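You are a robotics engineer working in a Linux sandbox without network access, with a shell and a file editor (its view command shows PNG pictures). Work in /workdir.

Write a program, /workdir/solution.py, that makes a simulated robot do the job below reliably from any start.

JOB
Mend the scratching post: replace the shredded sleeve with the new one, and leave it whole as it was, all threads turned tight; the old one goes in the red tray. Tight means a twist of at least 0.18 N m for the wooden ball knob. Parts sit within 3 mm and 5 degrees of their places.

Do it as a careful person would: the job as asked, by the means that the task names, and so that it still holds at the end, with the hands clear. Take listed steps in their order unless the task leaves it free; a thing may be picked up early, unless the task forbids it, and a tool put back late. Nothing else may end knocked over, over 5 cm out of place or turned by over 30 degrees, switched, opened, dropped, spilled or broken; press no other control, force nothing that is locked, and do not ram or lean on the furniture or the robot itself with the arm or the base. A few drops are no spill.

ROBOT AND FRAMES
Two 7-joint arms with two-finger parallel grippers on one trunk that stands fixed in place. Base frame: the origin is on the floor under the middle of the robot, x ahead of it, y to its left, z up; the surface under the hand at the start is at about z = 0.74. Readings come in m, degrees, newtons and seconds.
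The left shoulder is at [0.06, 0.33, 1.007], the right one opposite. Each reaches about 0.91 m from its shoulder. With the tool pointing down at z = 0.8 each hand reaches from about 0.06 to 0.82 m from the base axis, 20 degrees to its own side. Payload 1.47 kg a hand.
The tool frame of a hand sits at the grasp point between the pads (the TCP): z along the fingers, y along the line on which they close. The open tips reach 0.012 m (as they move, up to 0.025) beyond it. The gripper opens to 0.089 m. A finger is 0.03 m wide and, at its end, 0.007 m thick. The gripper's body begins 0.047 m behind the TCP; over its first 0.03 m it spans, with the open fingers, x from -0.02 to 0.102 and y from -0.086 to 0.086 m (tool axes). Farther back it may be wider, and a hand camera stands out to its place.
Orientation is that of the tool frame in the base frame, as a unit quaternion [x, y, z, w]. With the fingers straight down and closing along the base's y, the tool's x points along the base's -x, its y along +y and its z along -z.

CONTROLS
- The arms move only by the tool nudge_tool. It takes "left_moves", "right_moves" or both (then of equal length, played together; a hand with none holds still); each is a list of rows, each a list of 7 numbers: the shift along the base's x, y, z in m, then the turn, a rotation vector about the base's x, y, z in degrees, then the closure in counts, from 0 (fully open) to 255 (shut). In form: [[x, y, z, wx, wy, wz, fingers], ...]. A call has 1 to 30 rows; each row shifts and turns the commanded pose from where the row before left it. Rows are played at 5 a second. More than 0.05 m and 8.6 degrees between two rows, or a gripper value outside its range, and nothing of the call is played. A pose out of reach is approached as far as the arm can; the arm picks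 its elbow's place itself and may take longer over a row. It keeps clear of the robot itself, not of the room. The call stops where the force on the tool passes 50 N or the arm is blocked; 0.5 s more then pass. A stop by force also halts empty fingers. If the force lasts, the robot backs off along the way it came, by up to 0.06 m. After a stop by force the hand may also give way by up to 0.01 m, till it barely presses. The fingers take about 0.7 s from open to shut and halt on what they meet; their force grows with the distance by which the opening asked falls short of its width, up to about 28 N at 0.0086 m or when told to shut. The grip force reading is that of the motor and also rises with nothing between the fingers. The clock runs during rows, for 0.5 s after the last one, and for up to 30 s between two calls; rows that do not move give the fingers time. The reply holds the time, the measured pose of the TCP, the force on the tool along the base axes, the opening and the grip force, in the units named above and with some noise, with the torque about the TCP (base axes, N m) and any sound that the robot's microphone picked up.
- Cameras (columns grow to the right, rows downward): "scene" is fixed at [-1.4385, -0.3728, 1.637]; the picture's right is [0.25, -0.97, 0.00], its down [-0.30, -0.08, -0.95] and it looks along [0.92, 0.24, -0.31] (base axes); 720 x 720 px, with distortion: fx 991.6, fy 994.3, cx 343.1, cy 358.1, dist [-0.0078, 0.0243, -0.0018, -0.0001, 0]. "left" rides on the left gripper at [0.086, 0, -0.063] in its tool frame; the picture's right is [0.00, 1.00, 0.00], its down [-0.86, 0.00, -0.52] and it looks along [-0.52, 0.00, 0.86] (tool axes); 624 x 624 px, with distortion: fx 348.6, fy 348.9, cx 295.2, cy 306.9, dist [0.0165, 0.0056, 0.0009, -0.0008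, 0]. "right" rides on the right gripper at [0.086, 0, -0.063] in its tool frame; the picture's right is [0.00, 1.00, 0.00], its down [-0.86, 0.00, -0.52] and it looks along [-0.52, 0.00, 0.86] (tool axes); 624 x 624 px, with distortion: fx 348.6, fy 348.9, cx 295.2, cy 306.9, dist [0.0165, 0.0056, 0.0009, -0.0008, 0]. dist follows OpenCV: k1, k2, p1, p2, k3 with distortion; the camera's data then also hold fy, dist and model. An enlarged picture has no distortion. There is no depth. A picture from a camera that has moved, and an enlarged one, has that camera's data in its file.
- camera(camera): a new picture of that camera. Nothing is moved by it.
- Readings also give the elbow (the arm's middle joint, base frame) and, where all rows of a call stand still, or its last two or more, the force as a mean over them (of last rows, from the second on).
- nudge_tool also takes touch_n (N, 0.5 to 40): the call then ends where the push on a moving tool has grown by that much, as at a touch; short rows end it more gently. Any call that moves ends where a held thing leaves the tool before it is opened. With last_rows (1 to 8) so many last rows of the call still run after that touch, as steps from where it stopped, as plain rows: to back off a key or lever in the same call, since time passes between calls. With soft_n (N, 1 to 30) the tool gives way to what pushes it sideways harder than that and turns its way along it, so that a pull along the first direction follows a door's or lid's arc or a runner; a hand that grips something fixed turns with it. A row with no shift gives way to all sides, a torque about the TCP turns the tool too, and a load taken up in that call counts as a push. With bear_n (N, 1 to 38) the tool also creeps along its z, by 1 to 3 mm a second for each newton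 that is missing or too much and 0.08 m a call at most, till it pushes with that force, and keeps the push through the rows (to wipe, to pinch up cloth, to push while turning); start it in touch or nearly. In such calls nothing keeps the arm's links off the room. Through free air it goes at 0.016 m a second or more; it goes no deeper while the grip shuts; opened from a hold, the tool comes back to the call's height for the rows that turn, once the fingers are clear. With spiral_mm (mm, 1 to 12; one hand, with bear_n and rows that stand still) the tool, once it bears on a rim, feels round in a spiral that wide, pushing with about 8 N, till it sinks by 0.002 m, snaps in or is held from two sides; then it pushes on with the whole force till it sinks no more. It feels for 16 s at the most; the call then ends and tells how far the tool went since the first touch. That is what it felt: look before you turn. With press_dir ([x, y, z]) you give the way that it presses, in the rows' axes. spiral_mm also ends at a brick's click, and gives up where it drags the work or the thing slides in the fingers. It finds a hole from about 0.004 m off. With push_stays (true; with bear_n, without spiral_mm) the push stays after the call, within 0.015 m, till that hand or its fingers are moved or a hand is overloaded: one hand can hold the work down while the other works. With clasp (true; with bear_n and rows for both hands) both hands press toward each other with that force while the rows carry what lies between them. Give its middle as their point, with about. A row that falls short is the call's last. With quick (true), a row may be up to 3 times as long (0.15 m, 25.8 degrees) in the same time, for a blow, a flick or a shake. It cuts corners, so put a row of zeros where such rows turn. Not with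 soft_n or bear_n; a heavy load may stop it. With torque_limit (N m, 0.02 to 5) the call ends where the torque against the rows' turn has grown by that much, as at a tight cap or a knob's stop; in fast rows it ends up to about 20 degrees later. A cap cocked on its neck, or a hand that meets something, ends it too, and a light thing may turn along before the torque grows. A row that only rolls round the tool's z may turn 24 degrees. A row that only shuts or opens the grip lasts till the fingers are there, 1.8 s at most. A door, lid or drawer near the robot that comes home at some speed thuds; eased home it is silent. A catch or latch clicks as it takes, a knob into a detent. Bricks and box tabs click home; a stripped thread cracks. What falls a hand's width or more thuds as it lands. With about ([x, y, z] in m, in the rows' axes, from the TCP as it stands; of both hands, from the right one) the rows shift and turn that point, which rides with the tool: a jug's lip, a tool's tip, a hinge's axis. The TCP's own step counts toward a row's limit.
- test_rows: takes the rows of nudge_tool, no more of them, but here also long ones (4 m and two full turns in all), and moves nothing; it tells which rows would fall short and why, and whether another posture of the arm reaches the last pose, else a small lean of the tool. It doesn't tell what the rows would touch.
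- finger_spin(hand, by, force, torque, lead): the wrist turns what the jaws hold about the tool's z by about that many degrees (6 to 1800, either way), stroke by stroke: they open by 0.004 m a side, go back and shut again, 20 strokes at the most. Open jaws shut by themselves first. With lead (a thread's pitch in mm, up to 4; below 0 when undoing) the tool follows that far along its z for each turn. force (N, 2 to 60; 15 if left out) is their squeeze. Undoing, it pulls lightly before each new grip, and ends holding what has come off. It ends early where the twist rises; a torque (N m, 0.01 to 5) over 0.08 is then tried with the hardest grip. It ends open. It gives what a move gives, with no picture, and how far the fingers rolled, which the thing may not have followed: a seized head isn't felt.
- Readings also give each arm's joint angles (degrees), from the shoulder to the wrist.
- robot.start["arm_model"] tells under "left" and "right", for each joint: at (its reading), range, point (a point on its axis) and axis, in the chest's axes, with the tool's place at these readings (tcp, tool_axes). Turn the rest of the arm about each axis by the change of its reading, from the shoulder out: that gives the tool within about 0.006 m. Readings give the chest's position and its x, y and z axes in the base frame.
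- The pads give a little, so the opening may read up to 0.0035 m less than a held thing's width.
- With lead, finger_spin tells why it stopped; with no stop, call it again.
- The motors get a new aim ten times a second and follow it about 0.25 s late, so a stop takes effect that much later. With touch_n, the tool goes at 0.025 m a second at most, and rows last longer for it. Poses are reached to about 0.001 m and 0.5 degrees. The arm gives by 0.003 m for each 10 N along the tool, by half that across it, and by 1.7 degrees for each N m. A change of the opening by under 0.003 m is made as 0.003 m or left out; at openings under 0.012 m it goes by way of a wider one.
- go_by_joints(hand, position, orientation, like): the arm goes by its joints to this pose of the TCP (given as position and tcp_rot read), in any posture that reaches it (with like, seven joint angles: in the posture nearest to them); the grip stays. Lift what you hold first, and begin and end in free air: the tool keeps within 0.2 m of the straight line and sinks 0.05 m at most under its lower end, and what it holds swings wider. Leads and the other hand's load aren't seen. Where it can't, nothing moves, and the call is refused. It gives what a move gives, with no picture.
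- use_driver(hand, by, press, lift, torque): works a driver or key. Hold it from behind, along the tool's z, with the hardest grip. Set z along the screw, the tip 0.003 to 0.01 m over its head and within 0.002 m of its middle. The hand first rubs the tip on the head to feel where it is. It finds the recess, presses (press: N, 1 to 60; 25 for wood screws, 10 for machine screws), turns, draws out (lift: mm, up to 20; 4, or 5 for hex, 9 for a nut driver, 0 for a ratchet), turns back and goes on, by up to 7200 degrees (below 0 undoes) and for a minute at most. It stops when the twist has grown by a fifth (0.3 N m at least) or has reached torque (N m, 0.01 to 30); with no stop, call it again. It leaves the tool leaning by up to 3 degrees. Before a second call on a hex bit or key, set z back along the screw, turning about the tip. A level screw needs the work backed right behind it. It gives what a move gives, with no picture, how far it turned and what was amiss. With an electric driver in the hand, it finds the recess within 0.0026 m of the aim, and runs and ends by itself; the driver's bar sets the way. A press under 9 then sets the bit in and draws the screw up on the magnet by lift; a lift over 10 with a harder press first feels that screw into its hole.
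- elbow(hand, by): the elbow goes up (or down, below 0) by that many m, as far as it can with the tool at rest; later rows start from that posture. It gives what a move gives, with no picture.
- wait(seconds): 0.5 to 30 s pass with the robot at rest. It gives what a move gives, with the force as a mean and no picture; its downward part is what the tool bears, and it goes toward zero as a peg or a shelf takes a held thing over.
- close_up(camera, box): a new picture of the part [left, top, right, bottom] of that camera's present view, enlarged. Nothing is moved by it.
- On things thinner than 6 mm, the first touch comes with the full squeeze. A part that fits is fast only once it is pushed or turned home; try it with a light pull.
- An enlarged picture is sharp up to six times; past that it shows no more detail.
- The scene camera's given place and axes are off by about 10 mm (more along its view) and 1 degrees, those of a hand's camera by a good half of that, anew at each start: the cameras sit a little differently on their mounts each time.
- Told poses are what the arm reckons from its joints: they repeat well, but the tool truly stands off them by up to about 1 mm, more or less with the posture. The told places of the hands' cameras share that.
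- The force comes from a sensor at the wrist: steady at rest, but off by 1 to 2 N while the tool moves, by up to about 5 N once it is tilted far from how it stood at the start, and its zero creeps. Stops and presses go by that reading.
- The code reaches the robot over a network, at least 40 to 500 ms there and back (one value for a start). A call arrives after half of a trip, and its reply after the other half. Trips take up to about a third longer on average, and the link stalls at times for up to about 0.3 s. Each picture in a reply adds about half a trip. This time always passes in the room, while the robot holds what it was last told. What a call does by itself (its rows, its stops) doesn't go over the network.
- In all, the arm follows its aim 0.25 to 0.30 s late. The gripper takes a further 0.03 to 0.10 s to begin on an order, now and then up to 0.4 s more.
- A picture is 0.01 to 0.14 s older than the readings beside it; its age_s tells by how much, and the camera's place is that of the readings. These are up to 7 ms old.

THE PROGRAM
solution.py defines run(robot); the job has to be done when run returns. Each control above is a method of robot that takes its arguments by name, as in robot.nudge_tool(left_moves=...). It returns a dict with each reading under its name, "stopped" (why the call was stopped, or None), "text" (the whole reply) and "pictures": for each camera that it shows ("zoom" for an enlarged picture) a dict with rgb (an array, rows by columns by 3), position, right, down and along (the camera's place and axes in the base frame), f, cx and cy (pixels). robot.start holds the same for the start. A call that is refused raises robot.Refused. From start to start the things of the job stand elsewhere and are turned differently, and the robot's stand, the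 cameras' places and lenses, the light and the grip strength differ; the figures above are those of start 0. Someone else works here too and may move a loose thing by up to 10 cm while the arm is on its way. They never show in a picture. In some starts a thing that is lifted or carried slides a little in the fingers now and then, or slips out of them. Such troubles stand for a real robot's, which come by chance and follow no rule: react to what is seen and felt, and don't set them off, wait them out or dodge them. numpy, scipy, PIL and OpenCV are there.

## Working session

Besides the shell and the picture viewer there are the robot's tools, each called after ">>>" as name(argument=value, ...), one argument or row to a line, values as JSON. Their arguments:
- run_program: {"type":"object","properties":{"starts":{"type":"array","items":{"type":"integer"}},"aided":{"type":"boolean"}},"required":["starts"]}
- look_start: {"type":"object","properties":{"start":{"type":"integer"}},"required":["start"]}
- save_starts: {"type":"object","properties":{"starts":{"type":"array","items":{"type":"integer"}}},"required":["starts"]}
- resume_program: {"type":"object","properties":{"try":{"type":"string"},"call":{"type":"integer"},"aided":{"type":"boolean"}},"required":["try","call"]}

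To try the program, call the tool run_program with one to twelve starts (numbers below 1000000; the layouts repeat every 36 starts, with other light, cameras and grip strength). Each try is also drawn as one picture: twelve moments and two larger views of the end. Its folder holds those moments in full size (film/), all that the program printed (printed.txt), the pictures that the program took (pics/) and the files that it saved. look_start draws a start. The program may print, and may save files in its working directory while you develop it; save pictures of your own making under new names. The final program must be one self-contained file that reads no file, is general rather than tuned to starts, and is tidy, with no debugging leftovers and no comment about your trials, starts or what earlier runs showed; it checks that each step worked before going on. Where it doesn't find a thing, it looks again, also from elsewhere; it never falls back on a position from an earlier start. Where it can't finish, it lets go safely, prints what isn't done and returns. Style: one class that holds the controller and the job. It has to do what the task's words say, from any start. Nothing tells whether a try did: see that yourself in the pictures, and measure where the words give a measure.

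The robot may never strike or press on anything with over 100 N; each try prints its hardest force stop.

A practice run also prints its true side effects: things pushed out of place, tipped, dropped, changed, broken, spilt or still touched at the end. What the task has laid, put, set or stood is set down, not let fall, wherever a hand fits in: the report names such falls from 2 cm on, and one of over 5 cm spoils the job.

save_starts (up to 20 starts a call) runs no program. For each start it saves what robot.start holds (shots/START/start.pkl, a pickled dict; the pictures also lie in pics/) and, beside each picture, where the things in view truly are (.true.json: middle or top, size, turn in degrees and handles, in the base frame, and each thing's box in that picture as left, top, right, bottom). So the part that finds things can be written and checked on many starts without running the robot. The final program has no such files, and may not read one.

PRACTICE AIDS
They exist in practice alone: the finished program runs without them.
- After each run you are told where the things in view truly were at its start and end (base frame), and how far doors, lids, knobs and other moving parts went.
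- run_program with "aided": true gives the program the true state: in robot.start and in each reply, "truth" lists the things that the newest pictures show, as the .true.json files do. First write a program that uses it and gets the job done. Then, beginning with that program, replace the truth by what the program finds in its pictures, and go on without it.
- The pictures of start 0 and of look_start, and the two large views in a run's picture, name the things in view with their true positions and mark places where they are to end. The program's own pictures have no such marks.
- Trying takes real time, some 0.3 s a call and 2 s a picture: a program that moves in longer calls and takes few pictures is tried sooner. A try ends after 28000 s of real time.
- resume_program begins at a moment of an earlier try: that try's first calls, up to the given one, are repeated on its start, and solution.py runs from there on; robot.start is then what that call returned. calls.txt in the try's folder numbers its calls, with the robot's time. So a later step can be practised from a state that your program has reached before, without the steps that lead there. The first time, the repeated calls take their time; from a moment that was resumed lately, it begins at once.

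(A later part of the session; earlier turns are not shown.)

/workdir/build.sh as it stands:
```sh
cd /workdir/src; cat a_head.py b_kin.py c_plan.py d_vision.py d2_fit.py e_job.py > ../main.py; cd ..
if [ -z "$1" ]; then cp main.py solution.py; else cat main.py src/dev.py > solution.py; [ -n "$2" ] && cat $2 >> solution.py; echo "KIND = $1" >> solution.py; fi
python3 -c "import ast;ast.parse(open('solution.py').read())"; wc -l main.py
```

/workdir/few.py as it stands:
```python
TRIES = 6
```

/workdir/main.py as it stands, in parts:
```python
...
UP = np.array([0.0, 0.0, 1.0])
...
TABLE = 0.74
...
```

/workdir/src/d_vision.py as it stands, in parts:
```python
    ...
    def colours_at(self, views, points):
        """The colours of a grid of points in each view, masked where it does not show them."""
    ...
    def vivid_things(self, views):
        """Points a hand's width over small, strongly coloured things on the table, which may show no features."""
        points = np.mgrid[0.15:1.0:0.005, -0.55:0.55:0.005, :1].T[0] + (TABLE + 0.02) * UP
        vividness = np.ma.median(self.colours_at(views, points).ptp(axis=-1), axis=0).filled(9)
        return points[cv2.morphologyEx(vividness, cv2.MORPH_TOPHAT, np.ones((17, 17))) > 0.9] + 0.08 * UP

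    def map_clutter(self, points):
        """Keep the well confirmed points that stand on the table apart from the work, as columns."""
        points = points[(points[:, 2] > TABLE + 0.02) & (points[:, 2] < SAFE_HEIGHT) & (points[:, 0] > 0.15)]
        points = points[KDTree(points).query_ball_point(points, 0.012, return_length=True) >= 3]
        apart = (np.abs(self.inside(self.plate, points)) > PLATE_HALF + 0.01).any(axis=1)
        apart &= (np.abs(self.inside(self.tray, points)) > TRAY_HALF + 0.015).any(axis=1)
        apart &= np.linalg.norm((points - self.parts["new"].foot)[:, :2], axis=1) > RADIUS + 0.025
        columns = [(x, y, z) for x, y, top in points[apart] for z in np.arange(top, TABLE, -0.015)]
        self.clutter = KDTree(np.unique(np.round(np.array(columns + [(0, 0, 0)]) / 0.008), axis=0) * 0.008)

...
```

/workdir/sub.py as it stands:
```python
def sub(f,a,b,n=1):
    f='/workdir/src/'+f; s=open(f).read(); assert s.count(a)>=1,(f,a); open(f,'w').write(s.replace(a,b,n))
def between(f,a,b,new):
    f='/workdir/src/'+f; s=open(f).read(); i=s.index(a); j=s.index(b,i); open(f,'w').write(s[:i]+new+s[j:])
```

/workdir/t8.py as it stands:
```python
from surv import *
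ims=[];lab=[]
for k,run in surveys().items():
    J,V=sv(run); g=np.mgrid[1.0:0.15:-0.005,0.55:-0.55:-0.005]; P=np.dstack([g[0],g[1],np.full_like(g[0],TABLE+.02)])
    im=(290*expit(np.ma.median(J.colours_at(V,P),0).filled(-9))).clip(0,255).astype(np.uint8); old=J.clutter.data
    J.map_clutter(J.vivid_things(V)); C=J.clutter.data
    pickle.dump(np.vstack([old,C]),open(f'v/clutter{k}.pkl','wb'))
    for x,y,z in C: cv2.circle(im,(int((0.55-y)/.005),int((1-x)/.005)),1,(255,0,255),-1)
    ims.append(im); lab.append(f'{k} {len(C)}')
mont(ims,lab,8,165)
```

View /workdir/v/a.png

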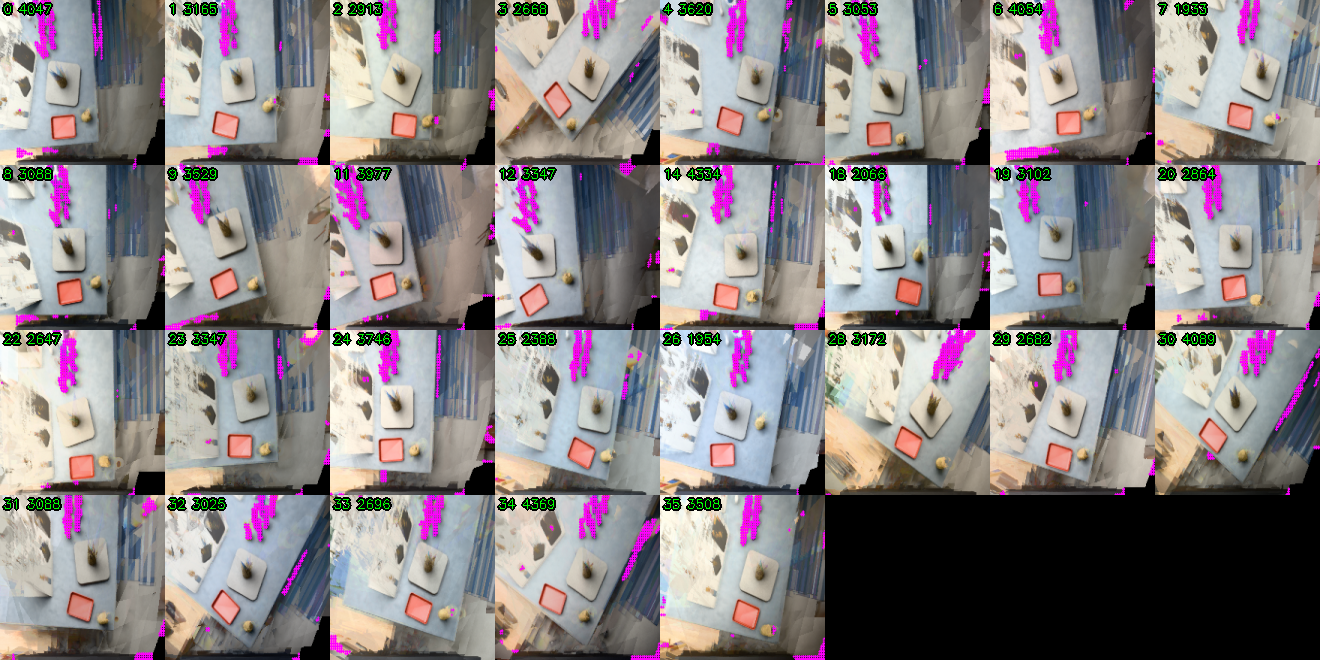

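```bash
cd /workdir && python3 - <<'EOF'
from sub import *
between('d_vision.py','        vividness = np.ma.median','    def map_clutter','''        vividness = self.colours_at(views, points).ptp(axis=-1)
        standing_out = cv2.morphologyEx(vividness.min(axis=0).filled(0), cv2.MORPH_TOPHAT, np.ones((17, 17)))
        return points[(standing_out > 0.9) & (vividness.count(axis=0) >= 4)] + 0.07 * UP

''')
sub('d_vision.py','.T[0] + (TABLE + 0.02) * UP','.T[0] + (TABLE + 0.03) * UP')
EOF
bash build.sh Dev few.py; OMP_NUM_THREADS=1 python3 t8.py
```

```text
1254 main.py
```

View /workdir/v/a.png

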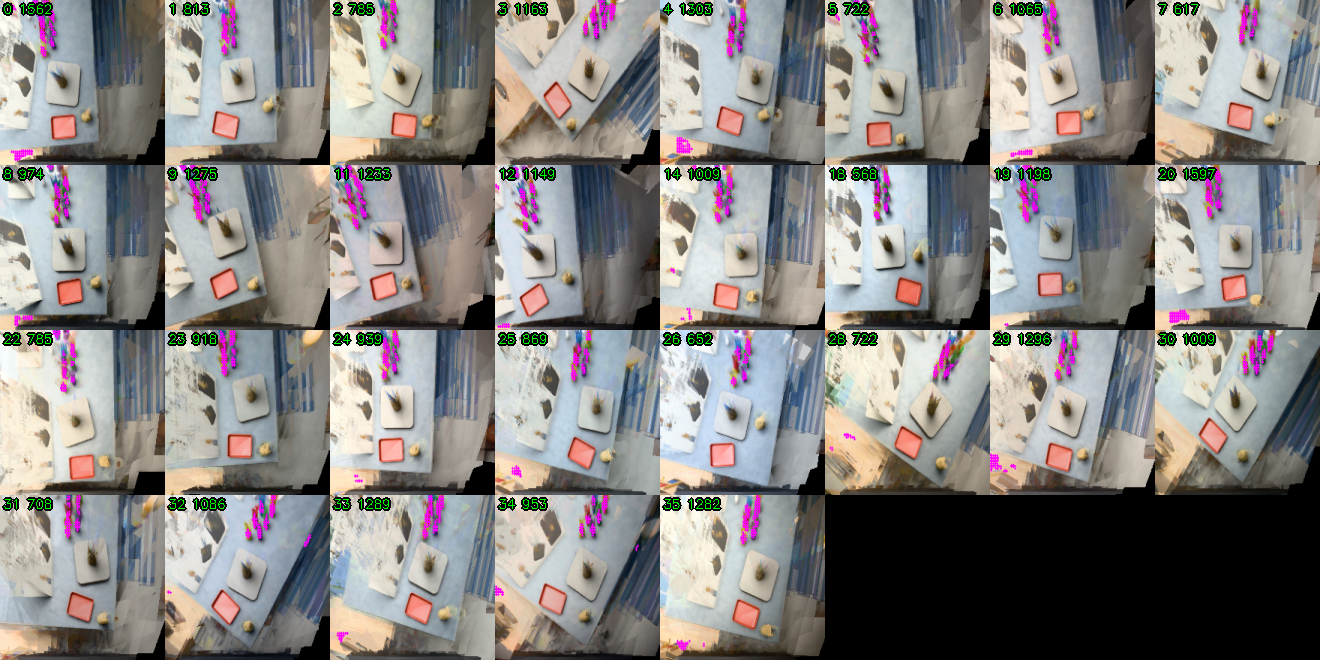

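```bash
cd /workdir && ls && cat build.sh && wc -l src/*.py && cat src/a_head.py src/b_kin.py
```

```text
an1.py
build.sh
cal0.pkl
cal0.py
cal1.py
devbase.py
drag.py
drop_test.py
ds.py
ev1.py
ev1.sh
ev1s.py
ev1v.py
ev2.py
ev3.py
few.py
fv.py
hand0.py
kin.py
low.py
main.py
map0.py
mont.py
old_009.py
ov0.py
pics
plan_test.py
prof.py
pt.sh
runs
sh.py
shots
smoke.py
solution.py
src
src_bak1
src_bak2
st1.py
st2.py
start0
stat.py
sub.py
surv.py
t1.py
t10.py
t2.py
t3.py
t4.py
t5.py
t6.py
t7.py
t8.py
t9.py
tools.py
v
x1.py
x2.py
x3.py
cd /workdir/src; cat a_head.py b_kin.py c_plan.py d_vision.py d2_fit.py e_job.py > ../main.py; cd ..
if [ -z "$1" ]; then cp main.py solution.py; else cat main.py src/dev.py > solution.py; [ -n "$2" ] && cat $2 >> solution.py; echo "KIND = $1" >> solution.py; fi
python3 -c "import ast;ast.parse(open('solution.py').read())"; wc -l main.py
   82 src/a_head.py
  171 src/b_kin.py
  303 src/c_plan.py
  258 src/d2_fit.py
  156 src/d_vision.py
   83 src/dev.py
  284 src/e_job.py
 1337 total
"""Mend the scratching post: swap the shredded sleeve for the new one and screw the knob tight.

The hand cameras are calibrated from a survey of the table. Every part is then found by fitting its
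outline in the pictures, right before it is gripped and again while it is held. The arm nearer to the
post works the knob; the right arm moves the sleeves with a slanted grip that passes by the rod.
Lengths are in m, angles in degrees, joint vectors in radians. A pose is (position, rotation matrix).
"""
import itertools
from contextlib import suppress
from types import SimpleNamespace

import cv2
import numpy as np
from scipy.ndimage import map_coordinates
from scipy.optimize import least_squares
from scipy.spatial import KDTree
from scipy.spatial.transform import Rotation
from scipy.special import expit

UP = np.array([0.0, 0.0, 1.0])
HANDS = ("left", "right")

# The work. A part is placed by its foot (the middle of its bottom face) and its axis.
TABLE = 0.74
PLATE_TOP, PLATE_HALF = TABLE + 0.024, np.array([0.11, 0.11])
TRAY_FLOOR, TRAY_RIM, TRAY_HALF = TABLE + 0.004, TABLE + 0.025, np.array([0.06, 0.08])
ROD_RADIUS, ROD_CHAMFER, ROD_TOP, STUD_TOP = 0.011, 0.005, TABLE + 0.225, TABLE + 0.242
RADIUS, CORE_RADIUS, SLEEVE_LENGTH = 0.028, 0.022, 0.102
FLANGE, BALL_HEIGHT, BALL_RADIUS = 0.012, 0.039, 0.0197
LOWER_SEAT, UPPER_SEAT, KNOB_SEAT = (PLATE_TOP + n * SLEEVE_LENGTH for n in range(3))
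MIDDLE = {"knob": BALL_HEIGHT, **dict.fromkeys(("blue", "old", "new"), SLEEVE_LENGTH / 2)}
BOXES = {"plate": (PLATE_HALF, PLATE_TOP), "tray": (TRAY_HALF, TRAY_RIM)}
OUTLINES = {"knob": (0, FLANGE, RADIUS - 0.0005), **dict.fromkeys(("blue", "old", "new"), (0.0007, SLEEVE_LENGTH - 0.0009, RADIUS - 0.0009))}
PLATE_COLOUR = np.float32([0.09, 0.0, -0.2])
PITCH_MM, THREAD_DEGREES, STROKE, TIGHT_NM = 1.25, 2160.0, 64.0, 0.28
LABELS = {"knob": "the knob", "blue": "the blue sleeve", "old": "the shredded sleeve", "new": "the new sleeve"}
PLAN = (("knob", "corner"), ("blue", "corner"), ("old", "tray"), ("new", "rod"), ("blue", "rod"), ("knob", "rod"))

# The hands.
OPEN = 0.089
FINGER_EDGES = np.array([[(0.015, 0.0081, -0.001), (0.015, 0.0081, 0.01)], [(0.015, 0.006, 0.0115), (0.015, 0.003, 0.0115)],
                         [(0.01, 0.0004, 0.0115), (-0.01, 0.0004, 0.0115)], [(-0.015, 0.0004, 0.008), (-0.015, 0.0004, -0.02)]])
KNOB_GRIP, KNOB_LEAN = 0.041, -5.0
# Slanted holds: the fingers' tilt from the part's axis, the TCP's height and distance from that axis, and a cost.
HOLDS = {"sleeve": [(48, 0.072, 0.005, 1.0), (48, 0.072, 0.012, 2.4), (48, 0.072, 0.019, 3.8), (-75, 0.058, -0.012, 16)],
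         "cramped knob": [(25, 0.043, 0.002, 12), (48, 0.045, 0.004, 12), (-48, 0.045, -0.004, 14)],
         "lying knob": [(48, 0.047, 0.011, 0), (-65, 0.045, -0.013, 1), (-85, 0.043, -0.012, 2)]}
SAFE_HEIGHT = TABLE + 0.42
ROOM = 0.02
SURVEY = (("left", (0.36, 0.22, 1.18), 0, -5), ("left", (0.42, 0.24, 1.16), -70, 0), ("left", (0.46, 0.1, 1.16), 55, 8),
          ("right", (0.38, -0.14, 1.18), 15, 0), ("right", (0.38, -0.02, 1.18), 0, -8),
          ("right", (0.40, 0.08, 1.15), -25, -15), ("right", (0.50, -0.10, 1.15), 80, -12),
          ("right", (0.45, -0.20, 1.13), 60, 20))
SIDE_CHANGE, NO_WAY = 8.0, 1000.0
LEAST_FIT = {"close": 0.27, "far": 0.42, "sure": 0.6, "post": 0.35, "rod": 0.42, "core": 0.2, "tray": 0.4, "far tray": 0.55}
TRIES = 12
LEVEL = np.eye(3)[:2]
BYTE_GAIN, BYTE_ZERO = np.float32([[32, 32, 128, 255], [160, 128, 64, 0]])


class PostRepair:
    """Controller and job. A step that goes wrong raises RuntimeError and is tried anew."""

    def __init__(self, robot):
        self.robot, self.setbacks = robot, (RuntimeError, robot.Refused)
        self.state = robot.start
        self.arms = {hand: self.read_arm(hand) for hand in HANDS}
        self.closure = {hand: 0 for hand in HANDS}
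        self.loads = {hand: None for hand in HANDS}
        self.mounts = {hand: np.zeros(6) for hand in HANDS}
        self.casts = {hand: 0.0 for hand in HANDS}
        self.hand = "right"
        self.knob_hand, self.knob_tilt = "right", 0.0
        self.plate, self.tray = (SimpleNamespace(middle=np.zeros(3), yaw=0.0) for _ in range(2))
        self.parts = {name: SimpleNamespace(foot=height * UP, axis=UP)
                      for name, height in (("old", LOWER_SEAT), ("blue", UPPER_SEAT), ("knob", KNOB_SEAT))}
        self.steps, self.threaded, self.tight = list(PLAN), THREAD_DEGREES, False
        self.corners, self.known_joints, self.rounds = {}, {}, 0
        self.last_stance, self.failed_stances = None, []
        self.clutter = KDTree(np.zeros((1, 3)))
        self.start_views = [self.view(hand, robot.start) for hand in HANDS]

    # ------------------------------------------------------------------ geometry and kinematics

    @staticmethod
    def unit(v):
        return v / np.maximum(np.linalg.norm(v, axis=-1, keepdims=True), 1e-12)

    @staticmethod
    def turn(rotvec):
        return Rotation.from_rotvec(rotvec).as_matrix()

    @staticmethod
    def heading(yaw):
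        return np.array([np.cos(np.radians(yaw)), np.sin(np.radians(yaw)), 0.0])

    @staticmethod
    def angle(a, b):
        return np.degrees(np.arctan2(np.linalg.norm(np.cross(a, b)), a @ b))

    def ring(self, axis, count):
        """Unit vectors at right angles to an axis, evenly spread."""
        first = self.unit(np.cross(UP if abs(axis[2]) < 0.9 else self.heading(90), axis))
        phase = np.linspace(0, 2 * np.pi, count, endpoint=False)
        return np.outer(np.cos(phase), first) + np.outer(np.sin(phase), np.cross(axis, first))

    @staticmethod
    def tool_axes(ahead, tilt, axis=UP):
        """Fingers pointing down the axis, then tilted toward ahead; the camera trails behind."""
        sin, cos = np.sin(np.radians(tilt)), np.cos(np.radians(tilt))
        x, z = -cos * ahead - sin * axis, sin * ahead - cos * axis
        return np.column_stack([x, np.cross(z, x), z])

    def read_arm(self, hand):
        model = self.state["arm_model"][hand]
        chest, origin = np.array(self.state["chest axes"]).T, np.array(self.state["chest position"])
        axes = self.unit(np.array(model["axis"]) @ chest.T)
        limits = np.array(model["range"], float) + [6, -6]
        limits[5] = np.clip(limits[5], -70, 140)
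        arm = SimpleNamespace(
            at=np.radians(model["at"]), limits=np.radians(limits), axes=axes,
            skew=np.cross(np.eye(3), axes[:, None]), points=np.array(model["point"]) @ chest.T + origin,
            tcp=chest @ model["tcp"] + origin,
            tool=Rotation.from_matrix(chest @ np.array(model["tool_axes"]).T).as_matrix())
        arm.shoulder = arm.points[0] * [1, 1, 0]
        return arm

    def forward(self, q):
        """Pose of the working hand at joints q, and each joint's place and axis."""
        arm = self.arms[self.hand]
        change = (q - arm.at)[:, None, None]
        turns = np.eye(3) + np.sin(change) * arm.skew + (1 - np.cos(change)) * arm.skew @ arm.skew
        rot, shift, points, axes = np.eye(3), np.zeros(3), [], []
        for point, axis, step in zip(arm.points, arm.axes, turns):
            points.append(rot @ point + shift)
            axes.append(rot @ axis)
            rot = rot @ step
            shift = points[-1] - rot @ point
        return (rot @ arm.tcp + shift, rot @ arm.tool), np.array(points), np.array(axes)

    def inverse(self, pose, q):
        """Joints near q that reach the pose, or None."""
        low, high = self.arms[self.hand].limits.T
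        for _ in range(40):
            (place, rot), points, axes = self.forward(q)
            error = np.r_[pose[0] - place, 0.3 * Rotation.from_matrix(pose[1] @ rot.T).as_rotvec()]
            if np.linalg.norm(error) < 4e-4:
                return q
            jacobian = np.vstack([np.cross(axes, place - points).T, 0.3 * axes.T])
            for _ in range(2):
                step = jacobian.T @ np.linalg.solve(jacobian @ jacobian.T + 1e-4 * np.eye(6), error)
                jacobian[:, ((q >= high) & (step > 0)) | ((q <= low) & (step < 0))] = 0
            q = np.clip(q + step * min(1, 0.4 / max(np.abs(step).max(), 1e-9)), low, high)
        return None

    def posture(self, pose):
        """Elbow-up joints for a pose, or None."""
        wrist = pose[0] - 0.25 * pose[1][:, 2] - self.arms[self.hand].shoulder
        swing = np.degrees(np.arctan2(wrist[1], wrist[0])) * (1 if self.hand == "right" else -1)
        seeds = [np.radians([swing, 10, 0, 90, twist, bend, roll]) for roll in range(-150, 151, 50)
                 for twist, bend in ((0, 80), (-55, 45), (55, 45))]
        return self.inverse(pose, max(seeds, key=lambda q: np.trace(self.forward(q)[0][1].T @ pose[1])))

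    def subdivide(self, poses, step, degrees=8.0):
        """Poses at short steps along straight lines through the given ones, without the first."""
        fine = []
        for (a, rot_a), (b, rot_b) in zip(poses, poses[1:]):
            spin = Rotation.from_matrix(rot_b @ rot_a.T).as_rotvec()
            count = int(max(np.linalg.norm(b - a) / step, np.degrees(np.linalg.norm(spin)) / degrees)) + 1
            fine += [(a + (b - a) * k / count, self.turn(spin * k / count) @ rot_a) for k in range(1, count + 1)]
        return fine

    def track(self, poses, q):
        """Joints along a path that begins at joints q, or None where the arm cannot follow it."""
        joints = [q]
        for pose in self.subdivide(poses, 0.03):
            q = self.inverse(pose, q)
            if q is None or np.abs(q - joints[-1]).max() > 0.6:
                return None
            joints.append(q)
        return joints

    # ------------------------------------------------------------------ room for the hand

    @staticmethod
    def fingertip(width):
        """How far the fingers reach beyond the TCP at an opening."""
        return 0.025 - 0.013 * (width / OPEN) ** 3

    def hand_spheres(self, width, load):
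        """Spheres (x, y, z, radius in the tool frame) that cover the hand and its load."""
        tip = self.fingertip(width)
        side = [(x, width / 2 + 0.005, tip - 0.005, 0.005) for x in (-0.011, 0, 0.011)]
        side += [(x, width / 2 + 0.007, tip - z, 0.008) for x in (-0.008, 0.008) for z in (0.018, 0.033)]
        side += [(0, width / 2 + 0.016, tip - 0.053, 0.014), (0, 0.05 + width / 3, tip - 0.078, 0.012),
                 (0.004, 0.027, -0.07, 0.027), (0.002, 0.02, -0.1, 0.033), (0, 0.01, -0.135, 0.04)]
        spheres = side + [(x, -y, z, r) for x, y, z, r in side]
        spheres += [(0, 0, z, 0.043) for z in (-0.17, -0.21, -0.25)]
        spheres += [(0.094, 0, -0.08, 0.024), (0.062, 0, -0.1, 0.012), (-0.044, 0, -0.1, 0.02)]
        for bottom, top, radius in self.cylinders(load.name) if load else []:
            disc = np.vstack([np.zeros(3), (radius - 0.005) * self.ring(load.axis, 10)])
            for height in np.linspace(bottom + 0.005, top - 0.005, int((top - bottom) / 0.025) + 1):
                spheres += [(*point, 0.005) for point in load.foot + height * load.axis + disc]
        return np.array(spheres)

    @staticmethod
    def cylinders(name):
        """(bottom, top, radius) of the cylinders that enclose a part."""
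        if name == "knob":
            return [(0, FLANGE, RADIUS), (FLANGE, BALL_HEIGHT + BALL_RADIUS, BALL_RADIUS)]
        return [(0, SLEEVE_LENGTH, RADIUS)]

    def inside(self, box, points):
        """Points in the level axes of the plate or the tray."""
        ahead = self.heading(box.yaw)
        return (points - box.middle) @ np.column_stack([ahead, np.cross(UP, ahead)])

    def on_rod(self, foot):
        return np.linalg.norm((foot - self.plate.middle)[:2]) < 0.01

    def gaps(self, points, skip=()):
        """Distance of each point from the nearest thing in the room, leaving out those named."""
        z, relief = points[..., 2], 0.008  # a level floor needs less margin
        outside = np.abs(self.inside(self.plate, points)) - PLATE_HALF
        plate = np.hypot(np.linalg.norm(np.maximum(outside, 0), axis=-1), np.maximum(z - PLATE_TOP + relief, 0))
        outside = (np.abs(self.inside(self.tray, points)) - TRAY_HALF).max(axis=-1)
        rim = np.hypot(np.maximum(np.abs(outside + 0.003) - 0.003, 0), np.maximum(z - TRAY_RIM, 0))
        gap = np.minimum(np.minimum(plate, rim), z - np.where(outside < 0, TRAY_FLOOR, TABLE) + relief)
        solids = [(arm.shoulder, UP, 0, TABLE + 0.4, 0.12) for arm in self.arms.values()]
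        solids.append((np.zeros(3), UP, 0, TABLE + 1.0, 0.06))
        if "rod" not in skip:
            solids.append((self.plate.middle, UP, TABLE, STUD_TOP, ROD_RADIUS))
        for name, part in self.parts.items():
            if name not in skip:
                solids += [(part.foot, part.axis, *cylinder) for cylinder in self.cylinders(name)]
        for foot, axis, bottom, top, radius in solids:
            along = (points - foot) @ axis
            across = np.linalg.norm(points - foot - along[..., None] * axis, axis=-1)
            beyond = np.maximum(np.maximum(bottom - along, along - top), 0)
            gap = np.minimum(gap, np.hypot(np.maximum(across - radius, 0), beyond))
        return np.minimum(gap, self.clutter.query(points, distance_upper_bound=0.1)[0] - 0.012)

    def hand_room(self, poses, width, skip=(), load=None):
        """Least gap between the hand and the room at each pose."""
        spheres = self.hand_spheres(width, load)
        centres = np.array([place + spheres[:, :3] @ rot.T for place, rot in poses])
        return (self.gaps(centres, skip) - spheres[:, 3]).min(axis=1)

    def forearm_room(self, joints):
        share = np.linspace(0, 0.6, 5)[:, None]
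        links = [self.forward(q)[1] for q in joints]
        return self.gaps(np.array([(1 - share) * link[5] + share * link[3] for link in links])).min() - 0.055
```

```bash
cd /workdir && cat src/c_plan.py
```

```text
    # ------------------------------------------------------------------ planning

    def usual_holds(self, name, foot, axis=UP):
        """Ways to have a part in the fingers, as its foot and axis in the tool frame; the best comes first."""
        choices = HOLDS["sleeve" if name != "knob" else "lying knob"]
        if name == "knob" and axis[2] > 0.7:
            choices = [(self.knob_tilt, KNOB_GRIP, 0, 0)] + HOLDS["cramped knob"] * (not self.on_rod(foot))
        rots = [self.tool_axes(self.heading(0), choice[0]) for choice in choices]
        return [SimpleNamespace(foot=np.array([short, 0, -height]) @ rot, axis=UP @ rot, cost=cost)
                for (_, height, short, cost), rot in zip(choices, rots)]

    @staticmethod
    def steep(hold):
        """Whether the fingers point along the part's axis."""
        return hold.axis[2] < -0.95

    def stance(self, name, foot, axis, ahead, hold, width):
        """Poses for handling a part: at it, near it with open fingers, and with it lifted free."""
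        side = self.unit(np.array([0, 1, 0]) - hold.axis[1] * hold.axis)
        side *= 1 if self.steep(hold) else -np.sign(hold.axis[0])
        rot = np.column_stack([ahead, np.cross(axis, ahead), axis]) @ [np.cross(side, hold.axis), side, hold.axis]
        place, raised = foot - rot @ hold.foot, rot
        lift = TRAY_RIM + ROOM + 0.005 - foot[2] if foot[2] < PLATE_TOP - 0.005 else 0.03
        if axis[2] < 0.9:
            lift = 0.06
        elif self.on_rod(foot) and name == "knob":
            lift, raised = STUD_TOP + 0.01 - foot[2], self.turn(np.radians(KNOB_LEAN) * np.cross(ahead, UP)) @ rot
        elif self.on_rod(foot):
            lift = STUD_TOP + ROOM - foot[2]
        back = 0.045 * axis + 0.04 * ahead if self.steep(hold) else -0.073 * rot[:, 2]
        return SimpleNamespace(at=(place, rot), near=(place + back, raised),
                               above=(foot + lift * UP - raised @ hold.foot, raised),
                               foot=foot, axis=axis, ahead=ahead, hold=hold, width=width, q_near=None, q_above=None)

    def stances(self, name, foot, axis=UP, holds=None, side_costs=(0.0, 0.0)):
        """Stances at a part that the arm can take, best first: roomy, easy on the wrist, and not yet failed.

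        A slanted hand comes from the arm's right (side 0) or left (side 1); a change of side takes
        a full roll of the wrist, so side_costs steers both ends of a carry to the same one.
        """
        outward = self.unit((foot - self.arms[self.hand].shoulder) * [1, 1, 0])
        lying = axis[2] < 0.7
        ends = [(foot, axis)] + [(foot + SLEEVE_LENGTH * axis, -axis)] * int(lying and name != "knob")
        skip = (name, "rod") if self.on_rod(foot) else (name,)
        widths = (0.07, 0.052) if name == "knob" else (OPEN, 0.072)
        failed = [stance.ahead for stance in self.failed_stances if np.linalg.norm(stance.foot - foot) < 0.02]
        queue, shares = [], np.linspace(0, 1, 5)
        for end, hold, width in itertools.product(ends, holds or self.usual_holds(name, foot, axis), widths):
            around = [self.stance(name, *end, ahead, hold, width) for ahead in self.ring(end[1], 36)]
            swept = [(one.at[0] + share * (pose[0] - one.at[0]), pose[1])
                     for one in around for pose in (one.near, one.above) for share in shares]
            for stance, room in zip(around, self.hand_room(swept, width, skip).reshape(36, -1).min(axis=1)):
                stance.room, stance.side = room, int(np.cross(outward, stance.ahead)[2] < 0)
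                askew = self.angle(stance.ahead, outward) - (180 if self.steep(hold) else 60)
                stance.cost = ((max(0.035 - room, 0) / 0.012) ** 3 + hold.cost + 60 * (widths[0] - width)
                               + ((self.angle(stance.ahead, -UP) if lying else askew) / 55) ** 2
                               + (0 if lying or self.steep(hold) else side_costs[stance.side])
                               + 2 * sum(self.angle(stance.ahead, ahead) < 25 for ahead in failed))
                queue += [stance] * int(room > 0.004)
        while queue:
            stance = queue.pop(np.argmin([stance.cost for stance in queue]))
            if stance.q_near is not None:
                yield stance
            elif self.fill_in_joints(stance, outward):
                queue.append(stance)

    def fill_in_joints(self, stance, outward):
        """Add the arm's postures and their cost to a stance; False if the arm cannot take it."""
        key = (self.hand, *np.round(np.r_[stance.at[0], stance.at[1].ravel(), stance.above[0]], 5))
        if key not in self.known_joints:
            q = self.posture(stance.at)
            spare = (stance.above[0] + 0.004 * (outward + UP), stance.above[1])
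            backing = q is not None and self.track([stance.at, stance.near], q)
            self.known_joints[key] = backing, backing and self.track([stance.at, spare], q)
        backing, lifting = self.known_joints[key]
        if not lifting or self.forearm_room(backing + lifting) < 0.01:
            return False
        stance.q_near, stance.q_above = backing[-1], lifting[-1]
        bend, roll = np.degrees(backing + lifting)[:, 5:].T
        stance.cost += max(25 - bend.min(), 0) / 5 + max(np.abs(roll).max() - 150, 0) / 5
        return bend.min() > 10

    def side_costs(self, name, foot):
        """How awkward it is to handle an upright part at a place, from either side."""
        working, self.hand = self.hand, self.hand_for(name)
        costs = np.full(2, NO_WAY)
        for stance in self.stances(name, foot, UP, self.usual_holds(name, foot)[:1], (0.0, 0.5)):
            costs = np.minimum(costs, stance.cost + (SIDE_CHANGE * (np.arange(2) != stance.side) if name != "knob" else 0))
            if stance.cost >= costs.max():
                break
        self.hand = working
        return costs

    def hand_for(self, name):
        return self.knob_hand if name == "knob" else "right"

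    def able_hand(self, name):
        """The usual hand for a part, or the other one if only that can take it where it is."""
        part, working = self.parts[name], self.hand
        for self.hand in sorted(HANDS, key=lambda hand: hand != self.hand_for(name)):
            if next(self.stances(name, part.foot, part.axis), None):
                break
        able, self.hand = self.hand, working
        return able

    def seat(self, height):
        return self.plate.middle + height * UP

    def knob_seat(self):
        """Where the knob's foot is with its thread turned in as far as it has been."""
        return self.seat(KNOB_SEAT + (THREAD_DEGREES - self.threaded) / 360 * PITCH_MM / 1000)

    def corner(self, index):
        return self.seat(PLATE_TOP) + 0.118 * self.heading(self.plate.yaw + 45 + 90 * index)

    def goal(self, name, place):
        if place == "corner":
            return self.corner(self.corners[name])
        if place == "tray":
            return self.tray.middle + TRAY_FLOOR * UP
        return self.knob_seat() if name == "knob" else self.seat(UPPER_SEAT if name == "blue" else LOWER_SEAT)

    def plan_work(self):
        """Pick the knob's hand and its tilt, and the plate corners where two parts can wait."""
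        self.knob_hand = min(HANDS, key=lambda hand: np.linalg.norm(self.plate.middle - self.arms[hand].shoulder))
        for self.knob_tilt in (0.0, -1.5, -3.0, -5.0):
            if self.side_costs("knob", self.seat(KNOB_SEAT)).min() < NO_WAY:
                break
        actual, costs = self.parts, {}
        for corners in itertools.permutations(range(4), 2):
            self.parts, self.corners = dict(actual), dict(zip(("knob", "blue"), corners))
            costs[corners] = sum(4 * np.linalg.norm(self.corner(index) - self.tray.middle) for index in corners)
            for name, place in PLAN[:-1]:
                taking = self.side_costs(name, self.parts[name].foot) if place != "corner" else 0
                self.parts[name] = SimpleNamespace(foot=self.goal(name, place), axis=UP)
                costs[corners] += (taking + self.side_costs(name, self.parts[name].foot)).min()
        self.parts, self.corners = actual, dict(zip(("knob", "blue"), min(costs, key=costs.get)))

    def route(self, start, goal, q, widening=0.1):
        """The shortest clear path from start (at joints q) to goal with its joints, or None.

        Where an end is cramped, the gap has to widen with the distance from it.
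        """
        width = self.reading("gripper_width")
        ends = self.hand_room([start, goal], width, load=self.held) - 0.003
        spin = Rotation.from_matrix(goal[1] @ start[1].T).as_rotvec()
        paths = [[start, goal]]
        for height in np.arange(max(start[0][2], goal[0][2]), SAFE_HEIGHT + 0.001, 0.03):
            for shares in ((0,), (0.35,), (0.65,), (1,), (0, 1)):
                vias = [(np.r_[(start[0] + share * (goal[0] - start[0]))[:2], height],
                         self.turn(share * spin) @ start[1]) for share in shares]
                paths.append([start, *vias, goal])
        paths.sort(key=lambda path: sum(np.linalg.norm(b[0] - a[0]) for a, b in zip(path, path[1:])))
        for path in paths:
            poses = self.subdivide(path, 0.012, 5.0)
            away = np.array([[np.linalg.norm(pose[0] - end[0]) for end in (start, goal)] for pose in poses])
            needed = np.minimum(ROOM, (ends + widening * np.maximum(away - 0.05, 0)).min(axis=1))
            if (self.hand_room(poses, width, load=self.held) >= needed).all():
                joints = self.track(path, q)
                if joints and self.forearm_room(joints) > 0.01:
                    return path, joints
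        return None

    def way_up(self, pose, q):
        """A route from a pose to a place above everything on the table, or None."""
        inward, aside = self.unit([self.arms[self.hand].shoulder - pose[0], pose[0] - self.plate.middle] * (1 - UP))
        for widening, pull, push in itertools.product((0.1, 0), (0, 0.05, 0.1, -0.05, 0.15, 0.2, 0.25), (0, 0.08)):
            high = (np.r_[(pose[0] + pull * inward + push * aside)[:2], max(SAFE_HEIGHT, pose[0][2])], pose[1])
            found = self.inverse(high, q) is not None and self.route(pose, high, q, widening)
            if found:
                return found
        return None

    # ------------------------------------------------------------------ motion

    @property
    def held(self):
        """The load of the working hand, or None."""
        return self.loads[self.hand]

    @held.setter
    def held(self, load):
        self.loads[self.hand] = load

    def reading(self, name):
        return self.state[f"{self.hand}_{name}"]

    def pose(self):
        return np.array(self.reading("position")), Rotation.from_quat(self.reading("tcp_rot")).as_matrix()

    def joints(self):
        return np.radians(self.reading("joint angles"))

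    def command(self, control, **arguments):
        """Run a control, notice a lost load, and return why the call was stopped, if it was."""
        self.state = getattr(self.robot, control)(**arguments)
        stopped = self.state["stopped"] or ""
        if self.held and (self.reading("gripper_width") < self.held.width - 0.015 or "left the tool" in stopped):
            lost, self.held = self.held, None
            raise RuntimeError(f"{LABELS[lost.name]} slipped out of the fingers")
        return stopped

    def play(self, rows, **options):
        """Play rows of shift and turn at the present closure; return why they were stopped."""
        rows = [[*map(float, row), self.closure[self.hand]] for row in rows]
        for first in range(0, len(rows), 30):
            stopped = self.command("nudge_tool", **{self.hand + "_moves": rows[first:first + 30]}, **options)
            if stopped:
                return stopped
        return ""

    def follow(self, poses, step, **options):
        poses = [self.pose(), *self.subdivide([self.pose(), *poses], step)]
        rows = [np.r_[b[0] - a[0], Rotation.from_matrix(b[1] @ a[1].T).as_rotvec(degrees=True)]
                for a, b in zip(poses, poses[1:])]
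        return self.play(rows + [np.zeros(6)], **options)

    def move(self, *poses, step=0.04, **options):
        """Go through the poses in straight lines and make sure of having arrived."""
        for _ in range(2):
            stopped = self.follow(poses, step, **options)
            if stopped:
                raise RuntimeError(f"the arm was stopped: {stopped}")
            miss = np.linalg.norm(self.pose()[0] - poses[-1][0])
            if miss < 0.0012 or miss > 0.03:
                break
            poses = poses[-1:]
        if miss > 0.005:
            raise RuntimeError("the arm fell short of its goal")

    def shifted(self, shift):
        place, rot = self.pose()
        return place + shift, rot

    def swing(self, pose, q, halvings=2):
        """Move by the joints, high above the table; a move that is refused is made in two halves."""
        try:
            stopped = self.command("go_by_joints", hand=self.hand, position=pose[0].tolist(), like=np.degrees(q).tolist(),
                                   orientation=Rotation.from_matrix(pose[1]).as_quat().tolist())
        except self.robot.Refused:
            if not halvings:
                raise
            half = (self.joints() + q) / 2
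            place, rot = self.forward(half)[0]
            self.swing((np.r_[place[:2], max(place[2], SAFE_HEIGHT)], rot), half, halvings - 1)
            return self.swing(pose, q, halvings - 1)
        if stopped:
            raise RuntimeError(f"the arm was stopped: {stopped}")

    def rise(self):
        """Go above everything on the table; a load on the rod is first drawn off it."""
        if self.held and self.on_rod(self.load_foot()) and self.load_foot()[2] < STUD_TOP + 0.004:
            self.move(self.shifted((STUD_TOP + 0.006 - self.load_foot()[2]) * UP), step=0.015)
        if self.pose()[0][2] < SAFE_HEIGHT - 0.045:
            found = self.way_up(self.pose(), self.joints())
            if not found:
                raise RuntimeError("there is no clear way up for the arm")
            self.move(*found[0][1:])

    def travel(self, goal, q, onward):
        """Go to a pose: directly if the arm can go onward from there, else over the top to joints q.

        Returns False, without having moved, if there is no clear way.
        """
        found = self.route(self.pose(), goal, self.joints())
        if found and np.abs(found[1][-1] - q).max() < 1.0 and self.track([goal, *onward], found[1][-1]):
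            path = found[0]
        else:
            found = self.way_up(goal, q)
            if not found:
                return False
            path = found[0][::-1]
            self.rise()
            self.swing(path[0], found[1][-1])
        self.move(*path[1:], step=0.03 if self.held else 0.04)
        return True

    def roll_wrist(self, q):
        """Roll the hand about its own axis till the last joint is that of q."""
        now = self.joints()
        self.move(*[self.forward(np.r_[now[:6], roll])[0] for roll in np.linspace(now[6], q[6], 4)[1:]])

    def set_fingers(self, width):
        self.closure[self.hand] = int(round(255 * (1 - width / OPEN)))
        self.play(np.zeros((2, 6)))

    def force(self):
        self.command("wait", seconds=0.5)
        return np.array(self.reading("contact_force"))

    def use(self, hand):
        """Make a hand the working one; the other one first goes out of the way."""
        if hand != self.hand:
            self.rest()
            self.hand = hand

    def rest(self):
        side = 1 if self.hand == "left" else -1
        pose = (np.array([0.3, 0.56 * side, SAFE_HEIGHT + 0.04]), self.tool_axes(self.heading(-45 * side), 0))
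        if np.linalg.norm(self.pose()[0] - pose[0]) > 0.02:
            self.rise()
            self.swing(pose, self.posture(pose))
```

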